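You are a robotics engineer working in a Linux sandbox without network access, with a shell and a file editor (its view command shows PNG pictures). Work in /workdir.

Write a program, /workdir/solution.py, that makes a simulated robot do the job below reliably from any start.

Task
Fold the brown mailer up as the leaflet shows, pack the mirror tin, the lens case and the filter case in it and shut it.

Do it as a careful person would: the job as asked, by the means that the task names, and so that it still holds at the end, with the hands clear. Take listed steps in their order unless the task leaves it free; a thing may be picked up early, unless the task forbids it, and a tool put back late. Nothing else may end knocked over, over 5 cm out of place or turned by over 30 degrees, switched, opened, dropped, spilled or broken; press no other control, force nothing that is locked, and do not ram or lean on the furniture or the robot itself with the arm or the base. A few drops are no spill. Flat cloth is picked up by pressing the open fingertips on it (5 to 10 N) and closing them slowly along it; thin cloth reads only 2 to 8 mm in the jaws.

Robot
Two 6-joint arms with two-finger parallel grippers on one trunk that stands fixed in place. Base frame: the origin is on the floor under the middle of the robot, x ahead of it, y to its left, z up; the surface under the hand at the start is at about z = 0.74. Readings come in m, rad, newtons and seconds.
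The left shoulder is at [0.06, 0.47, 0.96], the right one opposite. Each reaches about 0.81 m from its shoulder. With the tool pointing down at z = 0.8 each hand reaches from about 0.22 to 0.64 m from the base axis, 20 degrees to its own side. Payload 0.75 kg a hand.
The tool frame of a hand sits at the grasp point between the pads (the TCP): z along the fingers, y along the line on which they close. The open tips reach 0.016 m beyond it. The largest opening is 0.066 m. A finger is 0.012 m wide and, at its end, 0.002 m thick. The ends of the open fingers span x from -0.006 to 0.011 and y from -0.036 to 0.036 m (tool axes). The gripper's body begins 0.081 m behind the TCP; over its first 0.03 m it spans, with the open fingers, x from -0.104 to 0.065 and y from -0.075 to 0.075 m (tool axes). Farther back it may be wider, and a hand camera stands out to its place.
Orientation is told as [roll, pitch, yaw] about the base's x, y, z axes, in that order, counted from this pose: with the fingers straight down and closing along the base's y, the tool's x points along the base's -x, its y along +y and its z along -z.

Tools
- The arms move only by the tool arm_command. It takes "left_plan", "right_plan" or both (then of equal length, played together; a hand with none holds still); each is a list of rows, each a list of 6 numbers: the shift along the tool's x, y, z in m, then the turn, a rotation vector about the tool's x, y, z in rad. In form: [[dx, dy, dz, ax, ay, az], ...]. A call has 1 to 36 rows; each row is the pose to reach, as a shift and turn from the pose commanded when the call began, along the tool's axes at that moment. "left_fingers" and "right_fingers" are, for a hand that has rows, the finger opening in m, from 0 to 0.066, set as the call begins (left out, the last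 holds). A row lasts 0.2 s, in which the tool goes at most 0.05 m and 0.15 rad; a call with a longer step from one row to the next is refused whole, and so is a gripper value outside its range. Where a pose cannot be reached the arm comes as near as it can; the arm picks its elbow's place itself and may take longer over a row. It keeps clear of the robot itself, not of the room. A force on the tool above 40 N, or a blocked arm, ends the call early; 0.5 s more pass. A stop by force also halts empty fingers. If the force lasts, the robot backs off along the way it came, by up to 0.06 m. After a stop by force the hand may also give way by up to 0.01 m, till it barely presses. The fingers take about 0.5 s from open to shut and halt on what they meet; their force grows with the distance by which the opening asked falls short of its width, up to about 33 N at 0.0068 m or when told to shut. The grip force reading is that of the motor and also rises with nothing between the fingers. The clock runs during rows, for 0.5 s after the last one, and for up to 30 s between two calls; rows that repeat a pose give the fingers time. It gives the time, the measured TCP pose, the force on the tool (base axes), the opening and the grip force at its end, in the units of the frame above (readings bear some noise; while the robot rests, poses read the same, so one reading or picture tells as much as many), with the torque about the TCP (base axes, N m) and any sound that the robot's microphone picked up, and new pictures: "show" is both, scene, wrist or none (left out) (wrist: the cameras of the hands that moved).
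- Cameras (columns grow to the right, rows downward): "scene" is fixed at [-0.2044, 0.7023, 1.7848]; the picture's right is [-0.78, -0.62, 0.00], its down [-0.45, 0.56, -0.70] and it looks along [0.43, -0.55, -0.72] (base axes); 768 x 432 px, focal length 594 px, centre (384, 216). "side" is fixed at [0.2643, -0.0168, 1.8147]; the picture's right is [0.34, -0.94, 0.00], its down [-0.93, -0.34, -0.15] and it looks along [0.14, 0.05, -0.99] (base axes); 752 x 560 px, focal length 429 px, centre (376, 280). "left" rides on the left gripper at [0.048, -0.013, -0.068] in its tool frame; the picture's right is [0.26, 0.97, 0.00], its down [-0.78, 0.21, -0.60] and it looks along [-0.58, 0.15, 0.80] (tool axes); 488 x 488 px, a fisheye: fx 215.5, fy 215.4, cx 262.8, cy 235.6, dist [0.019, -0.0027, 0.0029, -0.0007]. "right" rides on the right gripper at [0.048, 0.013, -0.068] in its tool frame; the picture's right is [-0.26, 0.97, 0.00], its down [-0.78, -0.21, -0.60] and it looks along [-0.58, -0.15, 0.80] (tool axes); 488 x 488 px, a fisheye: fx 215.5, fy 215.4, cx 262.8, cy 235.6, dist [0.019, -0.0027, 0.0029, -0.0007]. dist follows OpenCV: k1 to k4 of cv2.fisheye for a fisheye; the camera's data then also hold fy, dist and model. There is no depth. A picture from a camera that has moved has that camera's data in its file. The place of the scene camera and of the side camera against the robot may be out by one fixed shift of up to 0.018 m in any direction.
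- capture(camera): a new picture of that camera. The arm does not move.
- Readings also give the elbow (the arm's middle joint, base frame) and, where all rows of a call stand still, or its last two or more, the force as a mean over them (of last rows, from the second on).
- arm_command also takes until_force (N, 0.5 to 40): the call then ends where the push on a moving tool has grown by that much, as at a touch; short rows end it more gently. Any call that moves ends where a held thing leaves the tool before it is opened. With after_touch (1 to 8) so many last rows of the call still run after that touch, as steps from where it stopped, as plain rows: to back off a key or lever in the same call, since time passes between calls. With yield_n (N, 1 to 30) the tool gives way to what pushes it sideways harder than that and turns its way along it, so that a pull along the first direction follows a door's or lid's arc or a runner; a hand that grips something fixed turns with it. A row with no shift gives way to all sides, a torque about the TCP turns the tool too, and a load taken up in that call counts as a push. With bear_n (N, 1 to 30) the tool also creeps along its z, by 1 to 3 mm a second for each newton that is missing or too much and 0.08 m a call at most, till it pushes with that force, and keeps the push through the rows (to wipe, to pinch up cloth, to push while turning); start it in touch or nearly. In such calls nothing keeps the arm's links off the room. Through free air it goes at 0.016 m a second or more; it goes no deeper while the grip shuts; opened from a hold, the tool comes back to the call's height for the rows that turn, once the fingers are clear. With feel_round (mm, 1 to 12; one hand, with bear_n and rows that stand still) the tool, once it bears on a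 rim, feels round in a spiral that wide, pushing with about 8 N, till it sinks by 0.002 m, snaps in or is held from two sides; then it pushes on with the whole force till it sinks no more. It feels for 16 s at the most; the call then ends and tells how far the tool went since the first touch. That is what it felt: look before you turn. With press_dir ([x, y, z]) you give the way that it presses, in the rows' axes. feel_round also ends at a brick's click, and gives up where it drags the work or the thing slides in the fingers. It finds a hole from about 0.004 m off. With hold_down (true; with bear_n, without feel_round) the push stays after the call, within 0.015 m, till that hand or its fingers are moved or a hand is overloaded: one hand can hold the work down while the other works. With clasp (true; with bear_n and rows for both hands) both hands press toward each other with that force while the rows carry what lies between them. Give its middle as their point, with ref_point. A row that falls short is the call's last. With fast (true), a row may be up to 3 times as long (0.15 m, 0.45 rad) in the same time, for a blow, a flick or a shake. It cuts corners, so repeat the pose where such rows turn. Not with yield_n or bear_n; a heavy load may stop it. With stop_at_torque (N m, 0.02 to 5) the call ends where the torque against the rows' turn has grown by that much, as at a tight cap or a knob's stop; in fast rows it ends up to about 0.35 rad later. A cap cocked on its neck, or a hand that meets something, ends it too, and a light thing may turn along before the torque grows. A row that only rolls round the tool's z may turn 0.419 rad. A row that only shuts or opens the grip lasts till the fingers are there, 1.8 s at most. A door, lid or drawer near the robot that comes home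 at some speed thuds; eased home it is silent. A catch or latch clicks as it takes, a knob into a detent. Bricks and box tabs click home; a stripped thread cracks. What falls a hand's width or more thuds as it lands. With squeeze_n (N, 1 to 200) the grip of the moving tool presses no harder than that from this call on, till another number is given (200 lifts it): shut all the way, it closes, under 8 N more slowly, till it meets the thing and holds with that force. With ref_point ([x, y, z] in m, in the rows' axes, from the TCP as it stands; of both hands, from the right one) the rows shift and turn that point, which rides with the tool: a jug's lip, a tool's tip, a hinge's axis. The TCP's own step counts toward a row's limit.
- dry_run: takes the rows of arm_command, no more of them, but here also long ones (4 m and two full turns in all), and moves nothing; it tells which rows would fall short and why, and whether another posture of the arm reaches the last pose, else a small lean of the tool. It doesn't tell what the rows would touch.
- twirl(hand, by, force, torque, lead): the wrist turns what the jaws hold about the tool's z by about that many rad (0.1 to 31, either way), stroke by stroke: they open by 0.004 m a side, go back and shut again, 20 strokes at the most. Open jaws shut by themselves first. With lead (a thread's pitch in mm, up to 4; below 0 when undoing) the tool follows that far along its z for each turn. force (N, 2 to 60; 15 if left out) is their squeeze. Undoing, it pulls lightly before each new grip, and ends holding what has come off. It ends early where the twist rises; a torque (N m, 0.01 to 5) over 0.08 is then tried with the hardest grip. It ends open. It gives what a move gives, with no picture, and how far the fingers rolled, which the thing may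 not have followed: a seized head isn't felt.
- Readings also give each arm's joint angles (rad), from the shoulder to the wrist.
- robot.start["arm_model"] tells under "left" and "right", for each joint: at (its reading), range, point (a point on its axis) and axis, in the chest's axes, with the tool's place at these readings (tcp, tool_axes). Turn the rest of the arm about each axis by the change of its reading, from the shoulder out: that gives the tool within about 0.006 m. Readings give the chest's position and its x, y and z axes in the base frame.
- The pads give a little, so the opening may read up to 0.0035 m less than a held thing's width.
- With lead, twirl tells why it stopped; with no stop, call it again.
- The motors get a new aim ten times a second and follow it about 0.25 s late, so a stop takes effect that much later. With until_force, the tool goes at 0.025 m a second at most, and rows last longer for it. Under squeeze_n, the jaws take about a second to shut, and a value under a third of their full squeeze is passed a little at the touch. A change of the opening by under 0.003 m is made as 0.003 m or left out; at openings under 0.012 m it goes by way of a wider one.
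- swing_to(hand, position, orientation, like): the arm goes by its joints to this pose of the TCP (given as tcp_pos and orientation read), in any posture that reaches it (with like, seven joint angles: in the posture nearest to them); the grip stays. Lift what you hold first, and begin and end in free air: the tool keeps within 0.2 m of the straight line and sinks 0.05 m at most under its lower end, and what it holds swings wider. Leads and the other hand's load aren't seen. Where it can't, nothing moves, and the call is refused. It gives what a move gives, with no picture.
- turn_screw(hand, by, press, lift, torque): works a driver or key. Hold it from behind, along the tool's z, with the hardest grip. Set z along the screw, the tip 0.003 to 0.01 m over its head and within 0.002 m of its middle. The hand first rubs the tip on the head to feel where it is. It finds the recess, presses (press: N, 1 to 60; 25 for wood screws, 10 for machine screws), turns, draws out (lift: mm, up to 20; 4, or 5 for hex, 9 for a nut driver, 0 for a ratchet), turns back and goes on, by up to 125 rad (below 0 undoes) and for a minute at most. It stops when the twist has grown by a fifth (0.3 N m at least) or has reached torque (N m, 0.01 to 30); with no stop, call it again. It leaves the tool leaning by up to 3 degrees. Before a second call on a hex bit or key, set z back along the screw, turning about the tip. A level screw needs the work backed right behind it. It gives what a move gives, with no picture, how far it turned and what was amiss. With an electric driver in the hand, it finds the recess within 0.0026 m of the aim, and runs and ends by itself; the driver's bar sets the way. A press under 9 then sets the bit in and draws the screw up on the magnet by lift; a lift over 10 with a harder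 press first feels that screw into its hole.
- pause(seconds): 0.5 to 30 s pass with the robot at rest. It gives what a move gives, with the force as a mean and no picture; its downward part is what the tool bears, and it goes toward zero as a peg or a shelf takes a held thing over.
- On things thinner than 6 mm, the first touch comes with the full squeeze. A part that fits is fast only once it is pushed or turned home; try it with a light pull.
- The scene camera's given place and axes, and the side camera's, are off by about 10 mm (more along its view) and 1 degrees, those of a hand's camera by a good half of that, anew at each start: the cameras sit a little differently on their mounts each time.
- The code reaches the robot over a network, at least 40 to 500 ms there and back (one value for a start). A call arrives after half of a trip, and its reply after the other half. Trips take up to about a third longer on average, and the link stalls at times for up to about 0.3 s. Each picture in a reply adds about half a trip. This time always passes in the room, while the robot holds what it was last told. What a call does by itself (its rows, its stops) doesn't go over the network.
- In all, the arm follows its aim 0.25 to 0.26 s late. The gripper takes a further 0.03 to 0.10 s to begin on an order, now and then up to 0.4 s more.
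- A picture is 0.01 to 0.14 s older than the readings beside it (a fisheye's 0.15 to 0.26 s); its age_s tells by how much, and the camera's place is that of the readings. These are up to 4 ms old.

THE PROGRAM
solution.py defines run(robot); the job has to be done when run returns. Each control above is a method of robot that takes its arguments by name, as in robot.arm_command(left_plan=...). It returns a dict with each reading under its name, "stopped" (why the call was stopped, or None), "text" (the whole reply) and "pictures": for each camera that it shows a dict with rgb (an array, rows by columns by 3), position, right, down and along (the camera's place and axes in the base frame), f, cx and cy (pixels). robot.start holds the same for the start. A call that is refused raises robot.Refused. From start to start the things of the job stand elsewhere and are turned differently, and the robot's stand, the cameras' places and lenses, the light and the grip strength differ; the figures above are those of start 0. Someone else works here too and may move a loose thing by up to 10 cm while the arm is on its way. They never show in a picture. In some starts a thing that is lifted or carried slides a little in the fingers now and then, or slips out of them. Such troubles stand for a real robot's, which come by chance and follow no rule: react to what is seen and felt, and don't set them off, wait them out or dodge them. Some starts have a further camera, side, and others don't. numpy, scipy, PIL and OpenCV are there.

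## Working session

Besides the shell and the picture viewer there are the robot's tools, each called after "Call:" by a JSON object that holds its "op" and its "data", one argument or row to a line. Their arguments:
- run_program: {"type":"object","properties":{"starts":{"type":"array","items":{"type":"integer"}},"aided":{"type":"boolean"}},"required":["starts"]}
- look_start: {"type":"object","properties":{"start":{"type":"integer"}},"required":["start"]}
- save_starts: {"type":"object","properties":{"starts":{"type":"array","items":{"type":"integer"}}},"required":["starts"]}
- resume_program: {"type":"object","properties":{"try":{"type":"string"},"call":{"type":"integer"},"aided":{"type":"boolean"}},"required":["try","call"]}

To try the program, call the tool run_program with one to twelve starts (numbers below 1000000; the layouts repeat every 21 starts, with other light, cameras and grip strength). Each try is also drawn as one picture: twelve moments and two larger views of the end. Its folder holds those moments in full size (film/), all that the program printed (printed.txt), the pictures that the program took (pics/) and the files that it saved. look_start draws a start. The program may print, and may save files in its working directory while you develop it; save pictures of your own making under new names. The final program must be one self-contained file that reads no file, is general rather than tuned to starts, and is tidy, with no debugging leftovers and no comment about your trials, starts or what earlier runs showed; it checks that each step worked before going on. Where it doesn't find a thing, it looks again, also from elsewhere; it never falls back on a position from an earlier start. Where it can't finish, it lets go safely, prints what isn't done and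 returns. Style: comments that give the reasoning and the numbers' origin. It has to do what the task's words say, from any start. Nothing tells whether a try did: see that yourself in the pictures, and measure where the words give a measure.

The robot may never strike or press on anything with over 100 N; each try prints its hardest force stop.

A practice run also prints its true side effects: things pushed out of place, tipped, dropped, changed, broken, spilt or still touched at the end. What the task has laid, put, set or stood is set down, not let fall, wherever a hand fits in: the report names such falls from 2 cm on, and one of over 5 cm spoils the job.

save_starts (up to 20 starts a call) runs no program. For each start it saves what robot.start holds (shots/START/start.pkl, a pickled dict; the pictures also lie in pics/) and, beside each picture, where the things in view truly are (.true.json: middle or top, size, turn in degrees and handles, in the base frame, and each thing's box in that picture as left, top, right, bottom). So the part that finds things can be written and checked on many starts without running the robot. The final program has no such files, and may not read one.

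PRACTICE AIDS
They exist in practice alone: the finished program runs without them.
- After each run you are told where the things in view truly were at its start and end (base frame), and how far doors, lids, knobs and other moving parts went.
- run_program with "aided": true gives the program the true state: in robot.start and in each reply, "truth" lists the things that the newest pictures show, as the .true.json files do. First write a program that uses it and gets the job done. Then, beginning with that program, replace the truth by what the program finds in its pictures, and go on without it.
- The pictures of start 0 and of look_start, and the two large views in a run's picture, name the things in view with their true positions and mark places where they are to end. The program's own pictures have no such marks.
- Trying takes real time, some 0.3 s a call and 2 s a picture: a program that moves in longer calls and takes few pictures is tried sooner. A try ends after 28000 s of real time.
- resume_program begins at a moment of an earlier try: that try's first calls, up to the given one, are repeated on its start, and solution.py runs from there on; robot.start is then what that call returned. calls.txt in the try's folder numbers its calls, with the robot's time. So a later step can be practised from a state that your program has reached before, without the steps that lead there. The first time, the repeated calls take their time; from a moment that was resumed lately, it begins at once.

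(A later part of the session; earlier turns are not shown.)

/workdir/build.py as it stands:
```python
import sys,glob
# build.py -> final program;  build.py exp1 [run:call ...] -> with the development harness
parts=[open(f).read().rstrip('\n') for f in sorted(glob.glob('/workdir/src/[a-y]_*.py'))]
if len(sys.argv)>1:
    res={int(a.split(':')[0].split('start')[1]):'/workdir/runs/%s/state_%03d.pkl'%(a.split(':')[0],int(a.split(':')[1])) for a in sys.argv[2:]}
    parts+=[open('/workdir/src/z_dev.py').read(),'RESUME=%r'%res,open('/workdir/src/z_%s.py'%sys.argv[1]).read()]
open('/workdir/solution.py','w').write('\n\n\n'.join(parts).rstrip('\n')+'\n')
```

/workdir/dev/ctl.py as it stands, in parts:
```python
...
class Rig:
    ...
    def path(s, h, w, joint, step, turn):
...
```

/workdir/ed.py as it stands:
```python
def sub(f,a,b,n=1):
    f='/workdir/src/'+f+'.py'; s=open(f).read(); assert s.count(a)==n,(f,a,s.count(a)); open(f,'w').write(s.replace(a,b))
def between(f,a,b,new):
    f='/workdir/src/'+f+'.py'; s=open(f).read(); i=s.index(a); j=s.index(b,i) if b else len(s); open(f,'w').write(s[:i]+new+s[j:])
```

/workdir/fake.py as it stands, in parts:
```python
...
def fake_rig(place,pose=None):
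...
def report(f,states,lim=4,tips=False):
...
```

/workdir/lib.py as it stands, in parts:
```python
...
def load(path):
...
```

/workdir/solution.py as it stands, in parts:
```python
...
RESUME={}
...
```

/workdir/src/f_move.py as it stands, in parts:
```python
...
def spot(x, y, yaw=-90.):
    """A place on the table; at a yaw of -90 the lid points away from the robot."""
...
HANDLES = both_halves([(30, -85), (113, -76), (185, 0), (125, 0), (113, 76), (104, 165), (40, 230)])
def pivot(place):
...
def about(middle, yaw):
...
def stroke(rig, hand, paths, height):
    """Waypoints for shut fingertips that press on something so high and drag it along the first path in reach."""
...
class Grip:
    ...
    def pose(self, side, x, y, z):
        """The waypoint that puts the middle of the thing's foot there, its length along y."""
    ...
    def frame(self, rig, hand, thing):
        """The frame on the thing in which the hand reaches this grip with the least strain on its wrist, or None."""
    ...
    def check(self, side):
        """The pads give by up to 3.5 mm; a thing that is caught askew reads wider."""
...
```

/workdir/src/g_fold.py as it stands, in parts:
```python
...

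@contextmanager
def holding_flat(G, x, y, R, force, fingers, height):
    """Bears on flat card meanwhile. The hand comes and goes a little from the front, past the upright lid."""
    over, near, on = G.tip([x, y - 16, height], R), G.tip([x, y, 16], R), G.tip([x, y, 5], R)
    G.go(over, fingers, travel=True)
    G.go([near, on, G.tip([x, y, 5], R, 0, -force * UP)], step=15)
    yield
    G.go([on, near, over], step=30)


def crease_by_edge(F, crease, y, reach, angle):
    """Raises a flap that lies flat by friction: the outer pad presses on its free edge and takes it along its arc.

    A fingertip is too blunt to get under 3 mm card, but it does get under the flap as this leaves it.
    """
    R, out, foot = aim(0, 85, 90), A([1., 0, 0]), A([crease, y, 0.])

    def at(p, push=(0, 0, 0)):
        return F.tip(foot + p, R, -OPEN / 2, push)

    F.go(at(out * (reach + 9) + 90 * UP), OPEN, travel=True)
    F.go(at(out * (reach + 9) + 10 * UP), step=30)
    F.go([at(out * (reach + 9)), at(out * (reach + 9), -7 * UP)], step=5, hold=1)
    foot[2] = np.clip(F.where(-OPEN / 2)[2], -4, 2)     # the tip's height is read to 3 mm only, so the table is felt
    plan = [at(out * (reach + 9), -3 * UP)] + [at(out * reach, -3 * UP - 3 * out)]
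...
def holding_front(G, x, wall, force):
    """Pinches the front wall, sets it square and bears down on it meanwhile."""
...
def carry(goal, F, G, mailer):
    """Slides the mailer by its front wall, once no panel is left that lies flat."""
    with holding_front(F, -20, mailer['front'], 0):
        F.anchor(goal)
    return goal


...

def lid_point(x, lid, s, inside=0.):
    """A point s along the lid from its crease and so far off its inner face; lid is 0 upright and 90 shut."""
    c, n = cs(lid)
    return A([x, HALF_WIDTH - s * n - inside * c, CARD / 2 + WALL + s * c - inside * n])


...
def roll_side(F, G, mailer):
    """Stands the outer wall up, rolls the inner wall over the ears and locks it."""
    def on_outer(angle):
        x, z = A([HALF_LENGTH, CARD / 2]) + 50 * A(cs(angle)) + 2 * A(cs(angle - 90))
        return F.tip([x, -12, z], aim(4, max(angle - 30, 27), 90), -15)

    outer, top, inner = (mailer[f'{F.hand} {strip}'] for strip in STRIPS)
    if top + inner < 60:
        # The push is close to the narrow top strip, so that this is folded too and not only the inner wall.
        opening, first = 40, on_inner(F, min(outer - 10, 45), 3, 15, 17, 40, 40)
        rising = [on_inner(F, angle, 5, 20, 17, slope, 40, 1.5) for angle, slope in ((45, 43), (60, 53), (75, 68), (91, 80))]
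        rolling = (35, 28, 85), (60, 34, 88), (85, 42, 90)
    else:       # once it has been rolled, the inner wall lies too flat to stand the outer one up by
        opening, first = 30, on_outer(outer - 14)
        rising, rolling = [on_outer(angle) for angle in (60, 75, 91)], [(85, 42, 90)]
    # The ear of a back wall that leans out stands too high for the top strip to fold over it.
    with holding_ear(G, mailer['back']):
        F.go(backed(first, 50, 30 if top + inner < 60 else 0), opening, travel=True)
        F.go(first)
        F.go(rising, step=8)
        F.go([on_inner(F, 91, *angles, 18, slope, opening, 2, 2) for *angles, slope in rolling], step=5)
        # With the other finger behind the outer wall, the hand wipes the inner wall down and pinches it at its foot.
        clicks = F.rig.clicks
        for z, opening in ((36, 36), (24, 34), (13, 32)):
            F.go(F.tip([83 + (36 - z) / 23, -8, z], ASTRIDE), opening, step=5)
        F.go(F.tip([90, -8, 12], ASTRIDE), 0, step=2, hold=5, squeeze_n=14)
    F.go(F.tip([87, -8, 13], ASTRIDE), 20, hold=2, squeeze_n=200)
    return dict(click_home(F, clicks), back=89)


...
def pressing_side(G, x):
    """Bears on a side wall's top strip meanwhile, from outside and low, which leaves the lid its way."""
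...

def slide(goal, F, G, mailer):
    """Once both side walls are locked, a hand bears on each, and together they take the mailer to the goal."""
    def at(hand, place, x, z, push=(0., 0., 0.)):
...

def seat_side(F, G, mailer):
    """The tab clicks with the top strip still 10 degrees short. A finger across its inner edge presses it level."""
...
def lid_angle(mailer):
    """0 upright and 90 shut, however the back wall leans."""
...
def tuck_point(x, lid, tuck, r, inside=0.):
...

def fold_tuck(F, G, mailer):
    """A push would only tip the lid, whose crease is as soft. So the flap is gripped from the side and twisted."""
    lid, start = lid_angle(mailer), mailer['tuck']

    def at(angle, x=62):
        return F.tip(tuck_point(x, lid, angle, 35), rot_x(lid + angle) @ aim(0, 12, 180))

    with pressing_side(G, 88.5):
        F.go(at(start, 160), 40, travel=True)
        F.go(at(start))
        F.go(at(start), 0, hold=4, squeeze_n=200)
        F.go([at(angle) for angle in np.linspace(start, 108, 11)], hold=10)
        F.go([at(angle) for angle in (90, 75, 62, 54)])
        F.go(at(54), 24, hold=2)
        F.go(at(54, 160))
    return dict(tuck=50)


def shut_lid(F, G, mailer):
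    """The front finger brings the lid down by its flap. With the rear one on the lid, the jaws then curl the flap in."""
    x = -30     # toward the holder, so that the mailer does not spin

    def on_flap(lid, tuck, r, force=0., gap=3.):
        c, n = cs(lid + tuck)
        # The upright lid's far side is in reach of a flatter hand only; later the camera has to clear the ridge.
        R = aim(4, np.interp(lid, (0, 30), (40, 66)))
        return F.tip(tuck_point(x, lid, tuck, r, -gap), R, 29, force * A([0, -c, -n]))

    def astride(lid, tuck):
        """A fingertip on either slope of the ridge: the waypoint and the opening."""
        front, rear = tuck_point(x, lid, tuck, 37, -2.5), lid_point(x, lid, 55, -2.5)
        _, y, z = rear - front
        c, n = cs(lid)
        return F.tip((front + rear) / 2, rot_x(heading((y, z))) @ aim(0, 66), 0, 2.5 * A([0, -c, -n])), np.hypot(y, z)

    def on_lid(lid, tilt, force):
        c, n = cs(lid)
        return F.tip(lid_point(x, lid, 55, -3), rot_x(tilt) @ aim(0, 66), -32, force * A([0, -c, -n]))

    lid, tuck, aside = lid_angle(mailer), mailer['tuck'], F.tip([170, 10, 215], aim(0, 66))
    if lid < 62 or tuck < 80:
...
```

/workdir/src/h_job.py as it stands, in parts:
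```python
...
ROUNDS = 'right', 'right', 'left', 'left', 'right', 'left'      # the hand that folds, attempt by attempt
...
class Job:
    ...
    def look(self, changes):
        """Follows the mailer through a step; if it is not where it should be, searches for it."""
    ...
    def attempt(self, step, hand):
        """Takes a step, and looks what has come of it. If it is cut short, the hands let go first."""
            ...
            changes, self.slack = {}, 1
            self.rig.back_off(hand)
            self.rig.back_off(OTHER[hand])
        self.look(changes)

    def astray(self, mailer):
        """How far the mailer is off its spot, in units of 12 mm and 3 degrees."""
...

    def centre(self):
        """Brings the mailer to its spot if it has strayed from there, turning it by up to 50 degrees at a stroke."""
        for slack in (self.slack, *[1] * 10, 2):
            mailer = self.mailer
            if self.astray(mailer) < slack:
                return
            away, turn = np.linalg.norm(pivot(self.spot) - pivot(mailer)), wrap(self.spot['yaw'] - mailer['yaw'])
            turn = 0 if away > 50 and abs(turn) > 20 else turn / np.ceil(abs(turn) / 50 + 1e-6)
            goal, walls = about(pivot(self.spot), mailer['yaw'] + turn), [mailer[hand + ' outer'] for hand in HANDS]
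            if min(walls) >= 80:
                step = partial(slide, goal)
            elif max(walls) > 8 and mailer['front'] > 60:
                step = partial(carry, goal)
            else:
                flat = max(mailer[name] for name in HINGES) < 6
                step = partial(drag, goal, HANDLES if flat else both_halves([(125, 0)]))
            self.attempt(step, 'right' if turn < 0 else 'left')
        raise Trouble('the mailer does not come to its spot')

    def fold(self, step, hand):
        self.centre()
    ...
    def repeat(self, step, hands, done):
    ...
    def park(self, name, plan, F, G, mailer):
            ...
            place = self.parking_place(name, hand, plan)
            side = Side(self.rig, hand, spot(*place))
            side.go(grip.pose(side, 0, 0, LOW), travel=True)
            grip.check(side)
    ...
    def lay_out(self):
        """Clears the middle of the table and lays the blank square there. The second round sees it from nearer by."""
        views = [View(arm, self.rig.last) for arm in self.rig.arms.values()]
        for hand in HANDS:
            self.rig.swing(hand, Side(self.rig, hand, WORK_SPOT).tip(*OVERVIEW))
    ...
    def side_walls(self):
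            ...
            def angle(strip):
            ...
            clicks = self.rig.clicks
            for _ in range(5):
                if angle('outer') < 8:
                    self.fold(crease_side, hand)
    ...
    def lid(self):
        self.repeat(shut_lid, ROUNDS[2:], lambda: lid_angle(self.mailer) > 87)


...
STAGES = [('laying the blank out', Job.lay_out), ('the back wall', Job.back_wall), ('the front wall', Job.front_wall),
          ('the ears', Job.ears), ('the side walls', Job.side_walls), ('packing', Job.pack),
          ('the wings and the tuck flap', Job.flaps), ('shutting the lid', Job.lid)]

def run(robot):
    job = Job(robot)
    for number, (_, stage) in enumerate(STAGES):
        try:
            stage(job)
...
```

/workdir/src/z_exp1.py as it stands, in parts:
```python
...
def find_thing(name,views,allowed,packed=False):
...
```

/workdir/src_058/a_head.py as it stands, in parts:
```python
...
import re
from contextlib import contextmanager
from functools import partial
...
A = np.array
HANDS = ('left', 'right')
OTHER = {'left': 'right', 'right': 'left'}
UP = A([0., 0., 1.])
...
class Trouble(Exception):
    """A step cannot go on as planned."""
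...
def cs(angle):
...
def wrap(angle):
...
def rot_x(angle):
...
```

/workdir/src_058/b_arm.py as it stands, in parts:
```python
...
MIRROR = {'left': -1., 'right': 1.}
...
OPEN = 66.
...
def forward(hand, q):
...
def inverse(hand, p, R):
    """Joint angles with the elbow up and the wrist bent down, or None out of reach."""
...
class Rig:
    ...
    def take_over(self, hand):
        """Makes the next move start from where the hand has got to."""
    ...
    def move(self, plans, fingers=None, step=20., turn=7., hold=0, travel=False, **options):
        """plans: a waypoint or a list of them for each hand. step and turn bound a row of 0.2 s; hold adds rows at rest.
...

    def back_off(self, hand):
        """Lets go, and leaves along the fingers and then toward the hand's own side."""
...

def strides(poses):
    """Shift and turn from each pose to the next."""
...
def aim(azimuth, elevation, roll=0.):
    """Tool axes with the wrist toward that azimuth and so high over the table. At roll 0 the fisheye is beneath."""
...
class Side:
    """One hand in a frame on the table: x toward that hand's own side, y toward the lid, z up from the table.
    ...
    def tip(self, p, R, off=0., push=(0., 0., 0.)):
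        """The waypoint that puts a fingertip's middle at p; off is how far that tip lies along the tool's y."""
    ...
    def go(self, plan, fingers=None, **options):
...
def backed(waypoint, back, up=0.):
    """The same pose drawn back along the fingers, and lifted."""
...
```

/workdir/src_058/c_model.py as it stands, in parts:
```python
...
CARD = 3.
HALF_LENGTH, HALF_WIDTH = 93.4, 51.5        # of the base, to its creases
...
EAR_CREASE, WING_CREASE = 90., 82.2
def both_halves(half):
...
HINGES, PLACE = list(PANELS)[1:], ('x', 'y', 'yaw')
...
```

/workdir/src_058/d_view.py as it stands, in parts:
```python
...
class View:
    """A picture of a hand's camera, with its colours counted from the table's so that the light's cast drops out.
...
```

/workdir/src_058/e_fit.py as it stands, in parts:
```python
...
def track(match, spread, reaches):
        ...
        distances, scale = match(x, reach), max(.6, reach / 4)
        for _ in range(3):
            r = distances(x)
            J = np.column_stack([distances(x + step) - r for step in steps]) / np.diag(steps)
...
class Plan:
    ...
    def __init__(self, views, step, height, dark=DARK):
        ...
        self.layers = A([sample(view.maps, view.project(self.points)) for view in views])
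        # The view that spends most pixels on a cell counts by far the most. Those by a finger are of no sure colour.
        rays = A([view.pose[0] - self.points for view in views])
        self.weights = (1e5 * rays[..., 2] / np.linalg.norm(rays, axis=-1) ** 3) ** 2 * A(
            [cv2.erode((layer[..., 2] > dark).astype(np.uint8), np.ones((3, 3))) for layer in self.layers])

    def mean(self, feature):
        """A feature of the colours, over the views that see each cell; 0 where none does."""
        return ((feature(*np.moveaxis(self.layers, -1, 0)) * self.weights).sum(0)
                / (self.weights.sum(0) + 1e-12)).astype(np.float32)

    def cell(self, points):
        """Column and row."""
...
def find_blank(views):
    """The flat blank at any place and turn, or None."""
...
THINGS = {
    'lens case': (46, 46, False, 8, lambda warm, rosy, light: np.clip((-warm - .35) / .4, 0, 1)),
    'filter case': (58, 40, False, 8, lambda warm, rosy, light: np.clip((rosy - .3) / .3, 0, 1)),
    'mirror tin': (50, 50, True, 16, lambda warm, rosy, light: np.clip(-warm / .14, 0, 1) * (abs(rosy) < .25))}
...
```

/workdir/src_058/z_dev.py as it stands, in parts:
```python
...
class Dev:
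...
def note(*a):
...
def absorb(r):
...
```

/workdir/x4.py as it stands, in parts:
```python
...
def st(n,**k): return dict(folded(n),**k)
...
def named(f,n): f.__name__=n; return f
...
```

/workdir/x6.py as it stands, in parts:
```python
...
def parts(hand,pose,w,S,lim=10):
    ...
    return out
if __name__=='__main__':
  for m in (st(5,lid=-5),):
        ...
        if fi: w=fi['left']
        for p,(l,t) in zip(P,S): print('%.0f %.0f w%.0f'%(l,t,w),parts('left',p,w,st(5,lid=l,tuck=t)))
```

```bash
cd /workdir; for d in runs/05[3-9]_start*; do echo $d $(tail -1 $d/calls.txt) ; done | awk '{printf "%s:%s:%s ", substr($1,6), $2, $3}'
```

```text
053_start15:96:246.6 054_start0:223:528.0 054_start11:212:468.2 054_start15:134:335.2 054_start3:260:631.7 055_start11:269:587.1 056_start11:415:888.8 057_start1:351:833.4 057_start2:507:1132.7 057_start4:579:1337.4 057_start5:548:1362.9 057_start6:338:680.7 057_start7:593:1234.5 058_start10:533:1074.6 058_start12:679:1347.5 058_start13:620:1248.8 058_start14:670:1351.2 058_start16:653:1511.8 058_start17:510:1033.3 058_start8:421:854.1 058_start9:482:1019.2 059_start1:807:1993.1 059_start12:445:964.1 059_start13:93:215.4 059_start16:447:1109.2 059_start17:58:125.4 059_start18:422:1084.3 059_start19:641:1387.7 059_start20:631:1450.1 059_start4:434:1050.7 059_start6:446:927.8 059_start7:432:913.0 059_start8:425:904.2 
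```

```bash
cd /workdir; cat > x14.py <<'E'
exec(open('lib.py').read())
L=pickle.load(open('runs/059_start17/trace.pkl','rb'))
for e in L:
    if 34<=e['n']:
        for h in HANDS:
            x=e[h]
            if x['moved']:
                p,R=forward(h,x['q']+x['off']); print(e['n'],e['where'],h[0],p.round(),np.degrees(x['q']).round(),np.degrees(inverse(h,*x['goal'])).round(),'w%.1f'%x['w'],A(x['F']).round(),e['stopped'] or '')
d=pickle.load(open('runs/059_start17/state_045.pkl','rb')); print(d['job']['things'], {k:(v['centre'],v['yaw']) for k,v in d['T'].items() if 'case' in k or 'tin' in k}); print(np.degrees(d['arms']['left']['offsets']))
E
python3 x14.py
```

```text
35 carrying:1629 l [278. 334. 851.] [ 34.  -3. 138.  -3.  47.   2.] [ 32.  -3. 138.  -0.  45.   2.] w66.1 [ 4. -2. -2.] 
36 carrying:1639 l [278. 332. 812.] [ 34.   4. 140.  -3.  37.   2.] [ 32.   4. 140.  -0.  36.   2.] w66.1 [1. 1. 3.] 
37 carrying:1640 l [278. 331. 760.] [ 34.  15. 140.  -3.  26.   3.] [ 32.  15. 141.  -0.  24.   2.] w65.8 [ 1. -2.  4.] 
38 carrying:1641 l [278. 333. 760.] [ 34.  16. 140.  -2.  25.   1.] [ 32.  15. 141.  -0.  24.   2.] w0.0 [ 2. -1. -3.] 
39 back_off:302 l [279. 333. 760.] [ 34.  15. 140.  -2.  25.   1.] [ 32.  15. 141.   0.  24.   2.] w66.1 [ 1. -0. -1.] 
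40 back_off:303 l [280. 404. 854.] [ 18.  -8. 143.  -3.  47. -14.] [ 17.  -8. 143.   0.  45. -13.] w66.1 [ 4. -2. -1.] 
41 back_off:302 r [ 327. -115.  892.] [ 41.  12. 119.  55.  37. -94.] [ 40.  12. 118.  59.  35. -95.] w65.8 [-1. -1.  1.] 
42 back_off:303 r [ 327. -226.  972.] [ 24.  -6. 125.  44.  56. -92.] [ 23.  -7. 125.  47.  54. -93.] w65.8 [ 5.  2. -0.] 
43 look:1537 l [328. 240. 888.] [  22.    4.  132.   56.   46. -112.] [  21.    3.  132.   58.   45. -112.] w66.1 [-3.  2.  0.] 
43 look:1537 r [ 325. -117.  891.] [ 41.  12. 119.  55.  37. -94.] [ 40.  12. 119.  58.  35. -95.] w65.8 [-4. -3.  2.] 
46 carrying:1629 l [277. 332. 851.] [ 34.  -3. 138.  -3.  46.   2.] [ 32.  -3. 138.  -0.  45.   2.] w66.1 [ 4. -2. -2.] 
47 carrying:1629 l [285. 396. 850.] [ 19.  -6. 141.  -2.  46.   3.] [ 18.  -6. 142.  -0.  45.   3.] w66.1 [ 4. -1. -1.] 
48 carrying:1639 l [285. 396. 813.] [ 20.   1. 144.  -3.  36.   3.] [ 18.   1. 144.  -0.  34.   3.] w66.1 [1. 0. 2.] 
49 carrying:1640 l [286. 396. 760.] [ 20.  13. 145.  -3.  24.   3.] [ 18.  13. 145.  -0.  22.   3.] w66.1 [ 1. -2.  3.] 
50 carrying:1641 l [287. 397. 760.] [ 19.  13. 145.  -3.  23.   3.] [ 18.  13. 145.  -0.  22.   3.] w47.6 [ 2. -0. -1.] 
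51 carrying:1644 l [286. 397. 787.] [ 19.   7. 144.  -3.  30.   2.] [ 18.   6. 145.  -0.  29.   3.] w47.6 [-1.  0. -4.] 
52 park:1682 l [311. 459. 788.] [   5.    9.  142.   -4.   31. -175.] [   2.    8.  142.    0.   30. -178.] w47.6 [-5.  1.  0.] 
53 set_down:928 l [312. 459. 788.] [   5.    9.  141.   -4.   31. -175.] [   2.    8.  142.    0.   30. -178.] w47.6 [-0.  0. -4.] 
54 set_down:930 l [314. 458. 760.] [   5.   15.  142.   -4.   25. -175.] [   2.   14.  142.    0.   24. -178.] w47.6 [ 2. -0.  3.] 
55 set_down:931 l [312. 459. 760.] [   4.   15.  142.   -4.   25. -176.] [   2.   14.  142.    0.   24. -178.] w65.5 [ 4.  0. -3.] 
56 set_down:932 l [312. 458. 795.] [   5.    7.  141.   -4.   33. -175.] [   2.   -5.  138.    0.   47. -178.] w65.5 [-2.  0. -3.] 
57 back_off:302 l [312. 458. 795.] [   5.    7.  141.   -4.   33. -175.] [   3.    7.  141.   -1.   32. -175.] w65.5 [-1. -1. -4.] 
58 back_off:303 l [315. 458. 867.] [   5.   -6.  138.   -4.   49. -175.] [-12.  -8. 134.  -1.  54. 169.] w65.5 [-1. -1. -3.] 
{'lens case': array([364., 350.,   9.]), 'filter case': array([ 380., -380.,    0.]), 'mirror tin': array([274., 334.,   0.])} {'mirror tin': ([0.279, 0.397, 0.748], 62.0), 'lens case': ([0.358, 0.347, 0.748], 101.0), 'filter case': ([0.377, -0.381, 0.748], 179.0)}
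[-1.47 -0.27  0.31  2.63 -1.46  0.18]
```

```bash
cd /workdir; cp -r src src_059; cat > e60.py <<'E'
from ed import *
sub('a_head','from contextlib import contextmanager','from contextlib import contextmanager, suppress')
between('b_arm','    def back_off(self, hand):','def strides','''    def let_go(self, first):
        """Each hand opens, and leaves along its fingers and then toward its own side, as far as it gets."""
        for hand in first, OTHER[first]:
            self.take_over(hand)
            here = self.arms[hand].goal
            p, R = backed(here, 65)
            with suppress(Trouble):
                self.move({hand: here}, {hand: OPEN}, hold=3, squeeze_n=200)
                self.move({hand: [(p, R), (p + [0, -70 * MIRROR[hand], 30], R)]}, step=15)
            self.take_over(hand)


''')
between('e_fit','        # The view that spends most pixels','    def mean(self, feature)','''        # The view that spends most pixels on a cell counts by far the most. Those by a finger are of no sure colour.
        self.weights = A([cv2.erode(np.float32(layer[..., 2] > dark), np.ones((3, 3))) for layer in self.layers])
        for view, weights in zip(views, self.weights):
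            rays = view.pose[0] - self.points
            weights *= (1e5 * rays[..., 2] / np.linalg.norm(rays, axis=-1) ** 3) ** 2

''')
between('e_fit','        return ((feature(*np.moveaxis(self.layers','    def cell(self','''        total = sum(feature(*np.moveaxis(layer, -1, 0)) * weights for layer, weights in zip(self.layers, self.weights))
        return np.float32(total / (self.weights.sum(0) + 1e-12))

''')
# side wall holder
between('g_fold','@contextmanager\ndef holding_ear','def lid_point','''@contextmanager
def holding_ear(G, wall):
    """Pinches the back ear, or the finished side wall round it, and turns it till the back wall is nearly square.

    The top strip does not fold over the ear of a wall below 84 degrees, and from 91 on it meets the wall itself.
    Borne on with more than some 10 N, the ear would turn in the pads.
    """
    def at(wall, force=0.):
        lean = rot_x(wall - 90)
        return G.tip(A([EAR_CREASE, HALF_WIDTH, CARD / 2]) + lean @ [0, -26, 26], lean @ rot_x(30) @ aim(0, 90, -90), 0,
                     -force * UP)

    aside = G.tip([170, -30, 115], rot_x(20) @ aim(0, 80, -90))
    G.go([aside, backed(at(wall), 70)], 30, travel=True)
    G.go(at(wall))
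    G.go(at(wall), 0, hold=4, squeeze_n=200)
    G.go(at(88, 6), step=4, turn=3.5, hold=1)
    yield
    G.go(at(88), hold=1)
    G.go(at(88), 30, hold=2)
    G.go([backed(at(88), 70), aside], step=30)


''')
sub('g_fold',"    # The ear of a back wall that leans out stands too high for the top strip to fold over it.\n","")
between('g_fold','def slide(goal','def seat_side','')
sub('g_fold',"holding_front(F, -20, mailer['front'], 0)","holding_front(F, -35, mailer['front'], 0)")
s=open('src/g_fold.py').read(); s=s[:s.index('def fold_tuck')]+'''def fold_tuck(F, G, mailer):
    """A push would only tip the lid, whose crease is as soft. So the flap is gripped from the side and twisted.

    A lid that leans forward, as after it has sprung open, is first bent back by the same grip.
    """
    def at(lid, angle, x=62):
        return F.tip(tuck_point(x, lid, angle, 35), rot_x(lid + angle) @ aim(0, 12, 180))

    lid, start = lid_angle(mailer), mailer['tuck']
    with pressing_side(G, 88.5):
        F.go(at(lid, start, 160), 40, travel=True)
        F.go(at(lid, start))
        F.go(at(lid, start), 0, hold=4, squeeze_n=200)
        if lid > 12:
            F.go([at(angle, start) for angle in np.linspace(lid, -36, 10)], hold=10)
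            F.go([at(angle, start) for angle in (-24, -12, 0)])
            lid = 0
        F.go([at(lid, angle) for angle in np.linspace(start, 108, 11)], hold=10)
        F.go([at(lid, angle) for angle in (90, 75, 62, 54)])
        F.go(at(lid, 54), 24, hold=2)
        F.go(at(lid, 54, 160))
    return dict(lid=lid + 90 - mailer['back'], tuck=50)


def tucked(mailer):
    """The flap's tip reaches the front wall's top with the lid at 60 degrees; outside it would spring to 50."""
    return lid_angle(mailer) > 62 and mailer['tuck'] > 80


def shut_lid(F, G, mailer):
    """The front fingertip steers both creases by the flap till this is inside. The rear one presses the lid home."""
    x, opening = -30, 58        # toward the holder, so that the mailer does not spin

    def on_flap(lid, tuck, force=0., drag=0., gap=3.):
        c, n = cs(lid + tuck)
        # The upright lid's far side is in reach of a flatter hand only. Later the camera has to clear the ridge, and
        # the hand tips to keep the rear finger just off the lid.
        R = rot_x(max(lid - 52, 0)) @ aim(np.interp(lid, (30, 60), (4, 0)), np.interp(lid, (0, 30), (40, 66)))
        return F.tip(tuck_point(x, lid, tuck, 31, -gap), R, opening / 2, force * A([0, -c, -n]) + drag * A([0, -n, c]))

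    def on_lid(lid, s, tilt, force):
        c, n = cs(lid)
        return F.tip(lid_point(x, lid, s, -3), rot_x(tilt) @ aim(0, 66), -opening / 2, force * A([0, -c, -n]))

    lid, tuck, aside = lid_angle(mailer), mailer['tuck'], F.tip([170, 10, 215], aim(0, 66))
    if tucked(mailer):
        F.go([aside, backed(on_lid(lid, 60, 0, 0), 0, 30)], opening, travel=True)
    else:
        with pressing_side(G, 88.5):
            F.go([aside, on_flap(lid, tuck - 24, gap=14)], opening, travel=True)
            # The lid is let run ahead of the flap at first, or the fingertip would slide toward the crease.
            F.go([on_flap(lid + (44 - lid) * u + 8 * np.sin(np.pi * u), tuck + (92 - tuck) * u, 4 * min(3 * u, 1), u)
                  for u in np.linspace(0, 1, 7)], step=8)
            # From 105 degrees on the flap passes inside the front wall; at 121 the wings stop it.
            F.go([on_flap(47, 104, 5.5, 1.5), on_flap(51, 115, 7, 2)], step=5, hold=2)
            F.go([on_flap(angle, 115, 7, 2.5) for angle in (57, 63, 69)], step=6, turn=4, hold=1)
            F.go([on_lid(70, 43, 13, 5), on_lid(72, 52, 8, 5), on_lid(76, 58, 4, 5)], step=5, turn=3)
    F.go([on_lid(82, 60, 2, 5), on_lid(88, 60, 0, 5), on_lid(92, 60, 0, 10)], step=6, hold=8)
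    F.go([on_lid(90, 60, 0, 0), backed(on_lid(90, 60, 0, 0), 0, 70), F.tip([120, -20, 150], aim(0, 60))])
    return dict(lid=90, tuck=89, back=90)
'''
open('src/g_fold.py','w').write(s)
sub('h_job','''            self.rig.back_off(hand)
            self.rig.back_off(OTHER[hand])
''','''            self.rig.let_go(hand)
''')
between('h_job','    def centre(self):','    def fold(self','''    def centre(self):
        """Brings the mailer to its spot if it has strayed from there, turning it by up to 50 degrees at a stroke."""
        for slack in (self.slack, *[1] * 7, 2, 2, 3):
            mailer = self.mailer
            if self.astray(mailer) < slack or lid_angle(mailer) > 25:       # such a lid is in the hand's way
                return
            away, turn = np.linalg.norm(pivot(self.spot) - pivot(mailer)), wrap(self.spot['yaw'] - mailer['yaw'])
            turn = 0 if away > 50 and abs(turn) > 20 else turn / np.ceil(abs(turn) / 50 + 1e-6)
            goal = about(pivot(self.spot), mailer['yaw'] + turn)
            if max(mailer[hand + ' outer'] for hand in HANDS) > 8 and mailer['front'] > 60:
                step = partial(carry, goal)
            else:
                flat = max(mailer[name] for name in HINGES) < 6
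                step = partial(drag, goal, HANDLES if flat else both_halves([(125, 0)]))
            self.attempt(step, 'right' if turn < 0 else 'left')
        raise Trouble('the mailer does not come to its spot')

''')
sub('h_job','''            side = Side(self.rig, hand, spot(*place))
            side.go''','''            side = grip.frame(self.rig, hand, [*place, 0])
            if side is None:
                raise Trouble(f'there is no place for the {name}')
            side.go''')
sub('h_job',"        views = [View(arm, self.rig.last) for arm in self.rig.arms.values()]\n","        views = [] if self.mailer else [View(arm, self.rig.robot.start) for arm in self.rig.arms.values()]\n")
sub('h_job',"            for _ in range(5):\n                if angle('outer') < 8:","            for _ in range(3):\n                if angle('outer') < 8:")
sub('h_job','''        self.repeat(shut_lid, ROUNDS[2:], lambda: lid_angle(self.mailer) > 87)
''','''        for hand in ROUNDS[3:]:
            if lid_angle(self.mailer) > 12 and not tucked(self.mailer):
                self.fold(fold_tuck, hand)
            self.fold(shut_lid, hand)
            if lid_angle(self.mailer) > 87:
                return
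        raise Trouble('the lid does not stay shut')

    def work(self, stages):
        """Each stage goes by what it sees, so one that was held up can be taken again. Gives those not done."""
        for setbacks in range(3):
            try:
                if setbacks and self.mailer:
                    self.look({})
                while stages:
                    stages[0][1](self)
                    stages = stages[1:]
                break
            except Trouble as trouble:
                print(f'Held up at {stages[0][0]}: {trouble}.')
                self.rig.let_go('left')
        return [name for name, _ in stages]
''')
s=open('src/h_job.py').read(); s=s[:s.index('def run(robot)')]+'''def run(robot):
    not_done = Job(robot).work(STAGES)
    print(f'Not done: {", ".join(not_done)}.' if not_done else 'The mailer is folded, packed and shut.')
'''
open('src/h_job.py','w').write(s)
s=open('src/z_exp1.py').read(); s=s[:s.index('def run(robot)')]+'''def staged(i,f):
    def g(job):
        Dev.stage=i
        try: f(job)
        except Trouble as t: note('HELD UP',t,Dev.calls); raise
    return g
def run(robot):
    job=Job(robot); absorb(robot.start); number=int(os.getcwd().split('start')[-1])
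    if number in RESUME:
        d=pickle.load(open(RESUME[number],'rb'))
        for h in HANDS: job.rig.arms[h].__dict__.update(d['arms'][h])
        job.__dict__.update(d['job']); Dev.T=d['T']; Dev.calls=d['calls']; Dev.stage=d['stage']
        if os.path.exists('/workdir/hook.py'): exec(open('/workdir/hook.py').read(),dict(globals(),job=job,number=number))
    try: print('left',job.work([(n,staged(i,f)) for i,(n,f) in enumerate(STAGES)][Dev.stage:]),job.rig.last['time_s'])
    finally: pickle.dump(Dev.log,open('trace.pkl','wb'))
'''
open('src/z_exp1.py','w').write(s)
E
python3 e60.py && cat > x15.py <<'E'
exec(open('x6.py').read().split("if __name__")[0])
for h in HANDS:
    check(fold_tuck,h,st(5,lid=50,tuck=52),st(5,lid=50,tuck=52))
    f,rig=fake_rig(st(5)); carry(spot(390,0),Side(rig,h,st(5)),None,st(5)); report(f,[st(5,lid=5),st(5,lid=20),st(4)],6)
m=st(5,lid=-5)
f,rig=fake_rig(m); rec=[]; mv=rig.move
rig.move=lambda plans,fingers=None,**k:(rec.append((plans,fingers)),mv(plans,fingers,**k))
shut_lid(Side(rig,'left',m),Side(rig,'right',m),m); report(f,[])
L=[(p['left'] if isinstance(p['left'],list) else [p['left']],fi) for p,fi in rec if 'left' in p]; l0,t0=m['lid'],m['tuck']
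states=[[(l0,t0)]*2,[(l0+(44-l0)*u+8*np.sin(np.pi*u),t0+(92-t0)*u) for u in np.linspace(0,1,7)],[(47,104),(51,115)],[(a,115) for a in (57,63,69)],[(70,110),(72,99),(76,96)],[(82,92),(88,90),(92,88)]]
for (P,fi),S in zip(L,states):
    for p,(l,t) in zip(P,S): print('%.0f %.0f'%(l,t),np.degrees(inverse('left',*p[:2])[3:]).round(),parts('left',p,58,st(5,lid=l,tuck=t)))
E
python3 x15.py; cat x4.py
```

```text
fold_tuck left 39s
  pressing_side 367 r0 0 f+/right top@0|r1 0 f+/right top@0
  fold_tuck 415 l0 -1 f+/tuck@0|l1 -1 f+/tuck@0
  fold_tuck 417 l0 -1 f+/tuck@0|l1 -1 f+/tuck@0
  pressing_side 369 r0 1 f+/right top@-0|r1 1 f+/right top@-0
  holding_front 204 l1 -1 f+/tuck@90|l0 3 rail/tuck@113
  holding_front 205 l0 -1 rail/tuck@121|l1 -1 rail/tuck@105
  holding_front 206 l0 -1 f+/front@-0|l1 -1 f+/front@-0|l2 -1 f+/front@-0
  holding_front 207 l0 -1 f+/front@-0|l1 -1 f+/front@-0|l2 -1 f+/front@-0
  holding_front 209 l0 -1 f+/front@-0|l1 -1 f+/front@-0|l2 -1 f+/front@-0
  holding_front 210 l0 -1 rail/tuck@129|l1 -1 rail/lid@113
  holding_front 211 l0 -1 rail/tuck@105|l1 -1 rail/tuck@97
fold_tuck right 39s
  pressing_side 367 l0 0 f-/left top@0|l1 0 f-/left top@0
  fold_tuck 415 r0 -1 f+/tuck@0|r1 -1 f+/tuck@0
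  fold_tuck 417 r0 -1 f+/tuck@0|r1 -1 f+/tuck@0
  pressing_side 369 l0 1 f-/left top@-0|l1 1 f-/left top@-0
  holding_front 204 r1 -1 f-/tuck@90|r0 3 rail/tuck@113
  holding_front 205 r0 -1 rail/tuck@121|r1 -1 rail/tuck@105
  holding_front 206 r0 -1 f+/front@-0|r1 -1 f+/front@-0|r2 -1 f+/front@-0
  holding_front 207 r0 -1 f+/front@-0|r1 -1 f+/front@-0|r2 -1 f+/front@-0
  holding_front 209 r0 -1 f+/front@-0|r1 -1 f+/front@-0|r2 -1 f+/front@-0
  holding_front 210 r0 -1 rail/tuck@129|r1 -1 rail/lid@113
  holding_front 211 r0 -1 rail/tuck@105|r1 -1 rail/tuck@97
-5 50 [ 23.  61. -67.] []
-5 50 [ 49.  57. -75.] []
-5 50 [ 51.  53. -79.] ['f-/tuck -1.2@-0', 'f-/tuck -1.4@11', 'fish/tuck 10.0@78']
7 57 [ 43.  52. -72.] ['f-/tuck -1.4@-0', 'f-/tuck 1.5@11']
18 64 [ 30.  55. -60.] ['f-/tuck -1.5@-0', 'f-/tuck 5.5@11']
28 71 [ 21.  59. -52.] ['f-/tuck -0.7@-0', 'f-/tuck 7.9@11']
35 78 [ 19.  58. -49.] ['f-/tuck -0.4@-0', 'f-/tuck 7.9@11']
40 85 [ 19.  56. -49.] ['f-/tuck -0.3@-0', 'f-/tuck 7.4@11']
44 92 [ 19.  54. -49.] ['f+/lid 7.8@-0', 'f-/tuck -0.0@-0', 'f-/tuck 6.7@11']
47 104 [ 19.  53. -49.] ['f+/lid 5.9@-0', 'f-/tuck 0.4@-0', 'f-/tuck 5.4@11']
51 115 [ 19.  51. -49.] ['f+/lid 4.1@-0', 'f-/tuck 0.9@-0', 'f-/tuck 3.9@11']
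57 115 [ 15.  44. -46.] ['f+/lid 3.3@-0', 'f-/tuck 1.0@-0', 'f-/tuck 3.9@11']
63 115 [  8.  36. -42.] ['f+/lid 3.3@0', 'f-/tuck 1.1@-0', 'f-/tuck 4.0@11']
69 115 [ -2.  29. -34.] ['f+/lid 3.3@-0', 'f-/tuck 1.1@0', 'f-/tuck 4.0@11']
70 110 [  5.  33. -39.] ['f+/lid -0.2@-0', 'f+/lid 7.8@11', 'f-/tuck 0.1@0', 'f-/tuck 3.0@11']
72 99 [ 11.  38. -43.] ['f+/lid -0.3@-0', 'f+/lid 8.1@11', 'f-/tuck 5.6@-0', 'f-/tuck 9.1@11']
76 96 [ 16.  41. -45.] ['f+/lid -0.4@-0', 'f+/lid 8.3@11']
82 92 [ 18.  42. -46.] ['f+/lid -0.5@-0', 'f+/lid 8.4@11']
88 90 [ 20.  44. -47.] ['f+/lid -0.5@-0', 'f+/lid 8.3@11']
92 88 [ 20.  43. -48.] ['f+/lid -0.6@-0', 'f+/lid 8.1@11']
exec(open('fake.py').read())
def st(n,**k): return dict(folded(n),**k)
def both(**k): return {f'{h} {a.replace("_"," ")}':v for h in HANDS for a,v in k.items()}
def named(f,n): f.__name__=n; return f
C=[(crease_wing,st(0),315),(lift_back,st(0,**both(wing=16)),315),(lift_back,st(0,back=20),315),(fold_back,st(0,back=40),315),(fold_back,st(0,back=70),315),(crease_front,st(1),390),(lift_front,st(1,front=12),390),(fold_front,st(1,front=43),390),
(named(partial(fold_ear,'front'),'fe'),st(2,lid=10),390),(named(partial(fold_ear,'back'),'be'),st(2,back=74),390),(named(partial(slide,spot(390,0)),'slide'),st(4),390),(lean_lid,st(3,lid=10,back=74,**both(wing=16)),390),(crease_side,st(3),390),(lift_side,st(3),390),(roll_side,st(3,**both(outer=41,top=10,inner=8)),390),(roll_side,st(3,**both(outer=50,top=32,inner=72)),390),
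(lock_side,st(4),390),(seat_side,st(4),390),(named(partial(push_to_end,'lens case',(24,16)),'push'),st(4),390),(named(partial(push_to_end,'mirror tin',(-24,16)),'push'),st(4),390),(fold_wing,st(4,lid=-5,**both(wing=-15)),390),(fold_wing,st(4,lid=8),390),(fold_tuck,st(4,lid=-5),390),(shut_lid,st(5,lid=-8),390),(shut_lid,st(5,lid=48,tuck=55),390),(shut_lid,st(5,lid=82,tuck=97),390)]
for step,m,x in C:
    if len(sys.argv)>1 and step.__name__ not in sys.argv[1:]: continue
    bad=[];el=9;w=9;lim=9;jump=0
    for (dx,dy),dw in product([(24*c,24*s) for c,s in map(cs,range(0,360,45))],(-6,6)):
        M=dict(m,**about(pivot(spot(x,0))+[dx,dy],-90+dw)); f,rig=fake_rig(spot(x,0))
        try: step(Side(rig,'left',M),Side(rig,'right',M),M)
        except Trouble as t: bad.append((round(dx),round(dy),dw)); continue
        for name,line,H,rows,_ in f.rec:
            for h in H:
                Q=A([inverse(h,*r[h]) for r in rows])
                el=min(el,Q[:,2].min()) if 0 else min(el,(UPPER_ARM+FOREARM-max(np.linalg.norm(r[h][0]-r[h][1][:,2]*200-SHOULDER[h]) for r in rows))/10); w=min(w,Q[:,4].min()); lim=min(lim,np.min([Q-JOINT_LOW,JOINT_HIGH-Q]))
    print(step.__name__,'spare reach %.0f'%(el*10),'wrist %.0f'%np.degrees(w),'limit %.0f'%np.degrees(lim),bad)
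```

```bash
cd /workdir; python3 - <<'E'
from ed import *
sub('h_job',"""            if self.astray(mailer) < slack or lid_angle(mailer) > 25:       # such a lid is in the hand's way""","""            if self.astray(mailer) < slack or mailer['tuck'] > 25:      # the folded flap is in the hand's way""")
s=open('x4.py').read().replace("(named(partial(slide,spot(390,0)),'slide'),st(4),390),","").replace("(fold_tuck,st(4,lid=-5),390),","(fold_tuck,st(4,lid=-5),390),(fold_tuck,st(5,lid=50,tuck=52),390),"); open('x4.py','w').write(s)
E
python3 x4.py fold_tuck shut_lid roll_side; cat > x16.py <<'E'
exec(open('lib.py').read())
import resource
d=load('runs/059_start13/survey_018.pkl'); t=time.time()
for n in THINGS: print(n,find_thing(n,d['V'],in_reach))
print(find_blank(d['V'][:6])['yaw'],time.time()-t,resource.getrusage(0).ru_maxrss/1e3)
E
python3 x16.py; python3 build.py exp1 059_start20:514; ls runs/059_start20/state_51*; rm -f hook.py
```

```text
roll_side spare reach 64 wrist 12 limit 19 []
roll_side spare reach 64 wrist 27 limit 19 []
fold_tuck spare reach 90 wrist 45 limit 17 []
fold_tuck spare reach 90 wrist 47 limit 16 []
shut_lid spare reach 0 wrist 25 limit 4 []
shut_lid spare reach 47 wrist 25 limit 17 []
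shut_lid spare reach 59 wrist 37 limit 21 []
lens case [576. 226.  48.]
filter case [ 296. -402.   15.]
mirror tin [308. 276.   0.]
80 5.921844005584717 359.74
runs/059_start20/state_514.pkl
```

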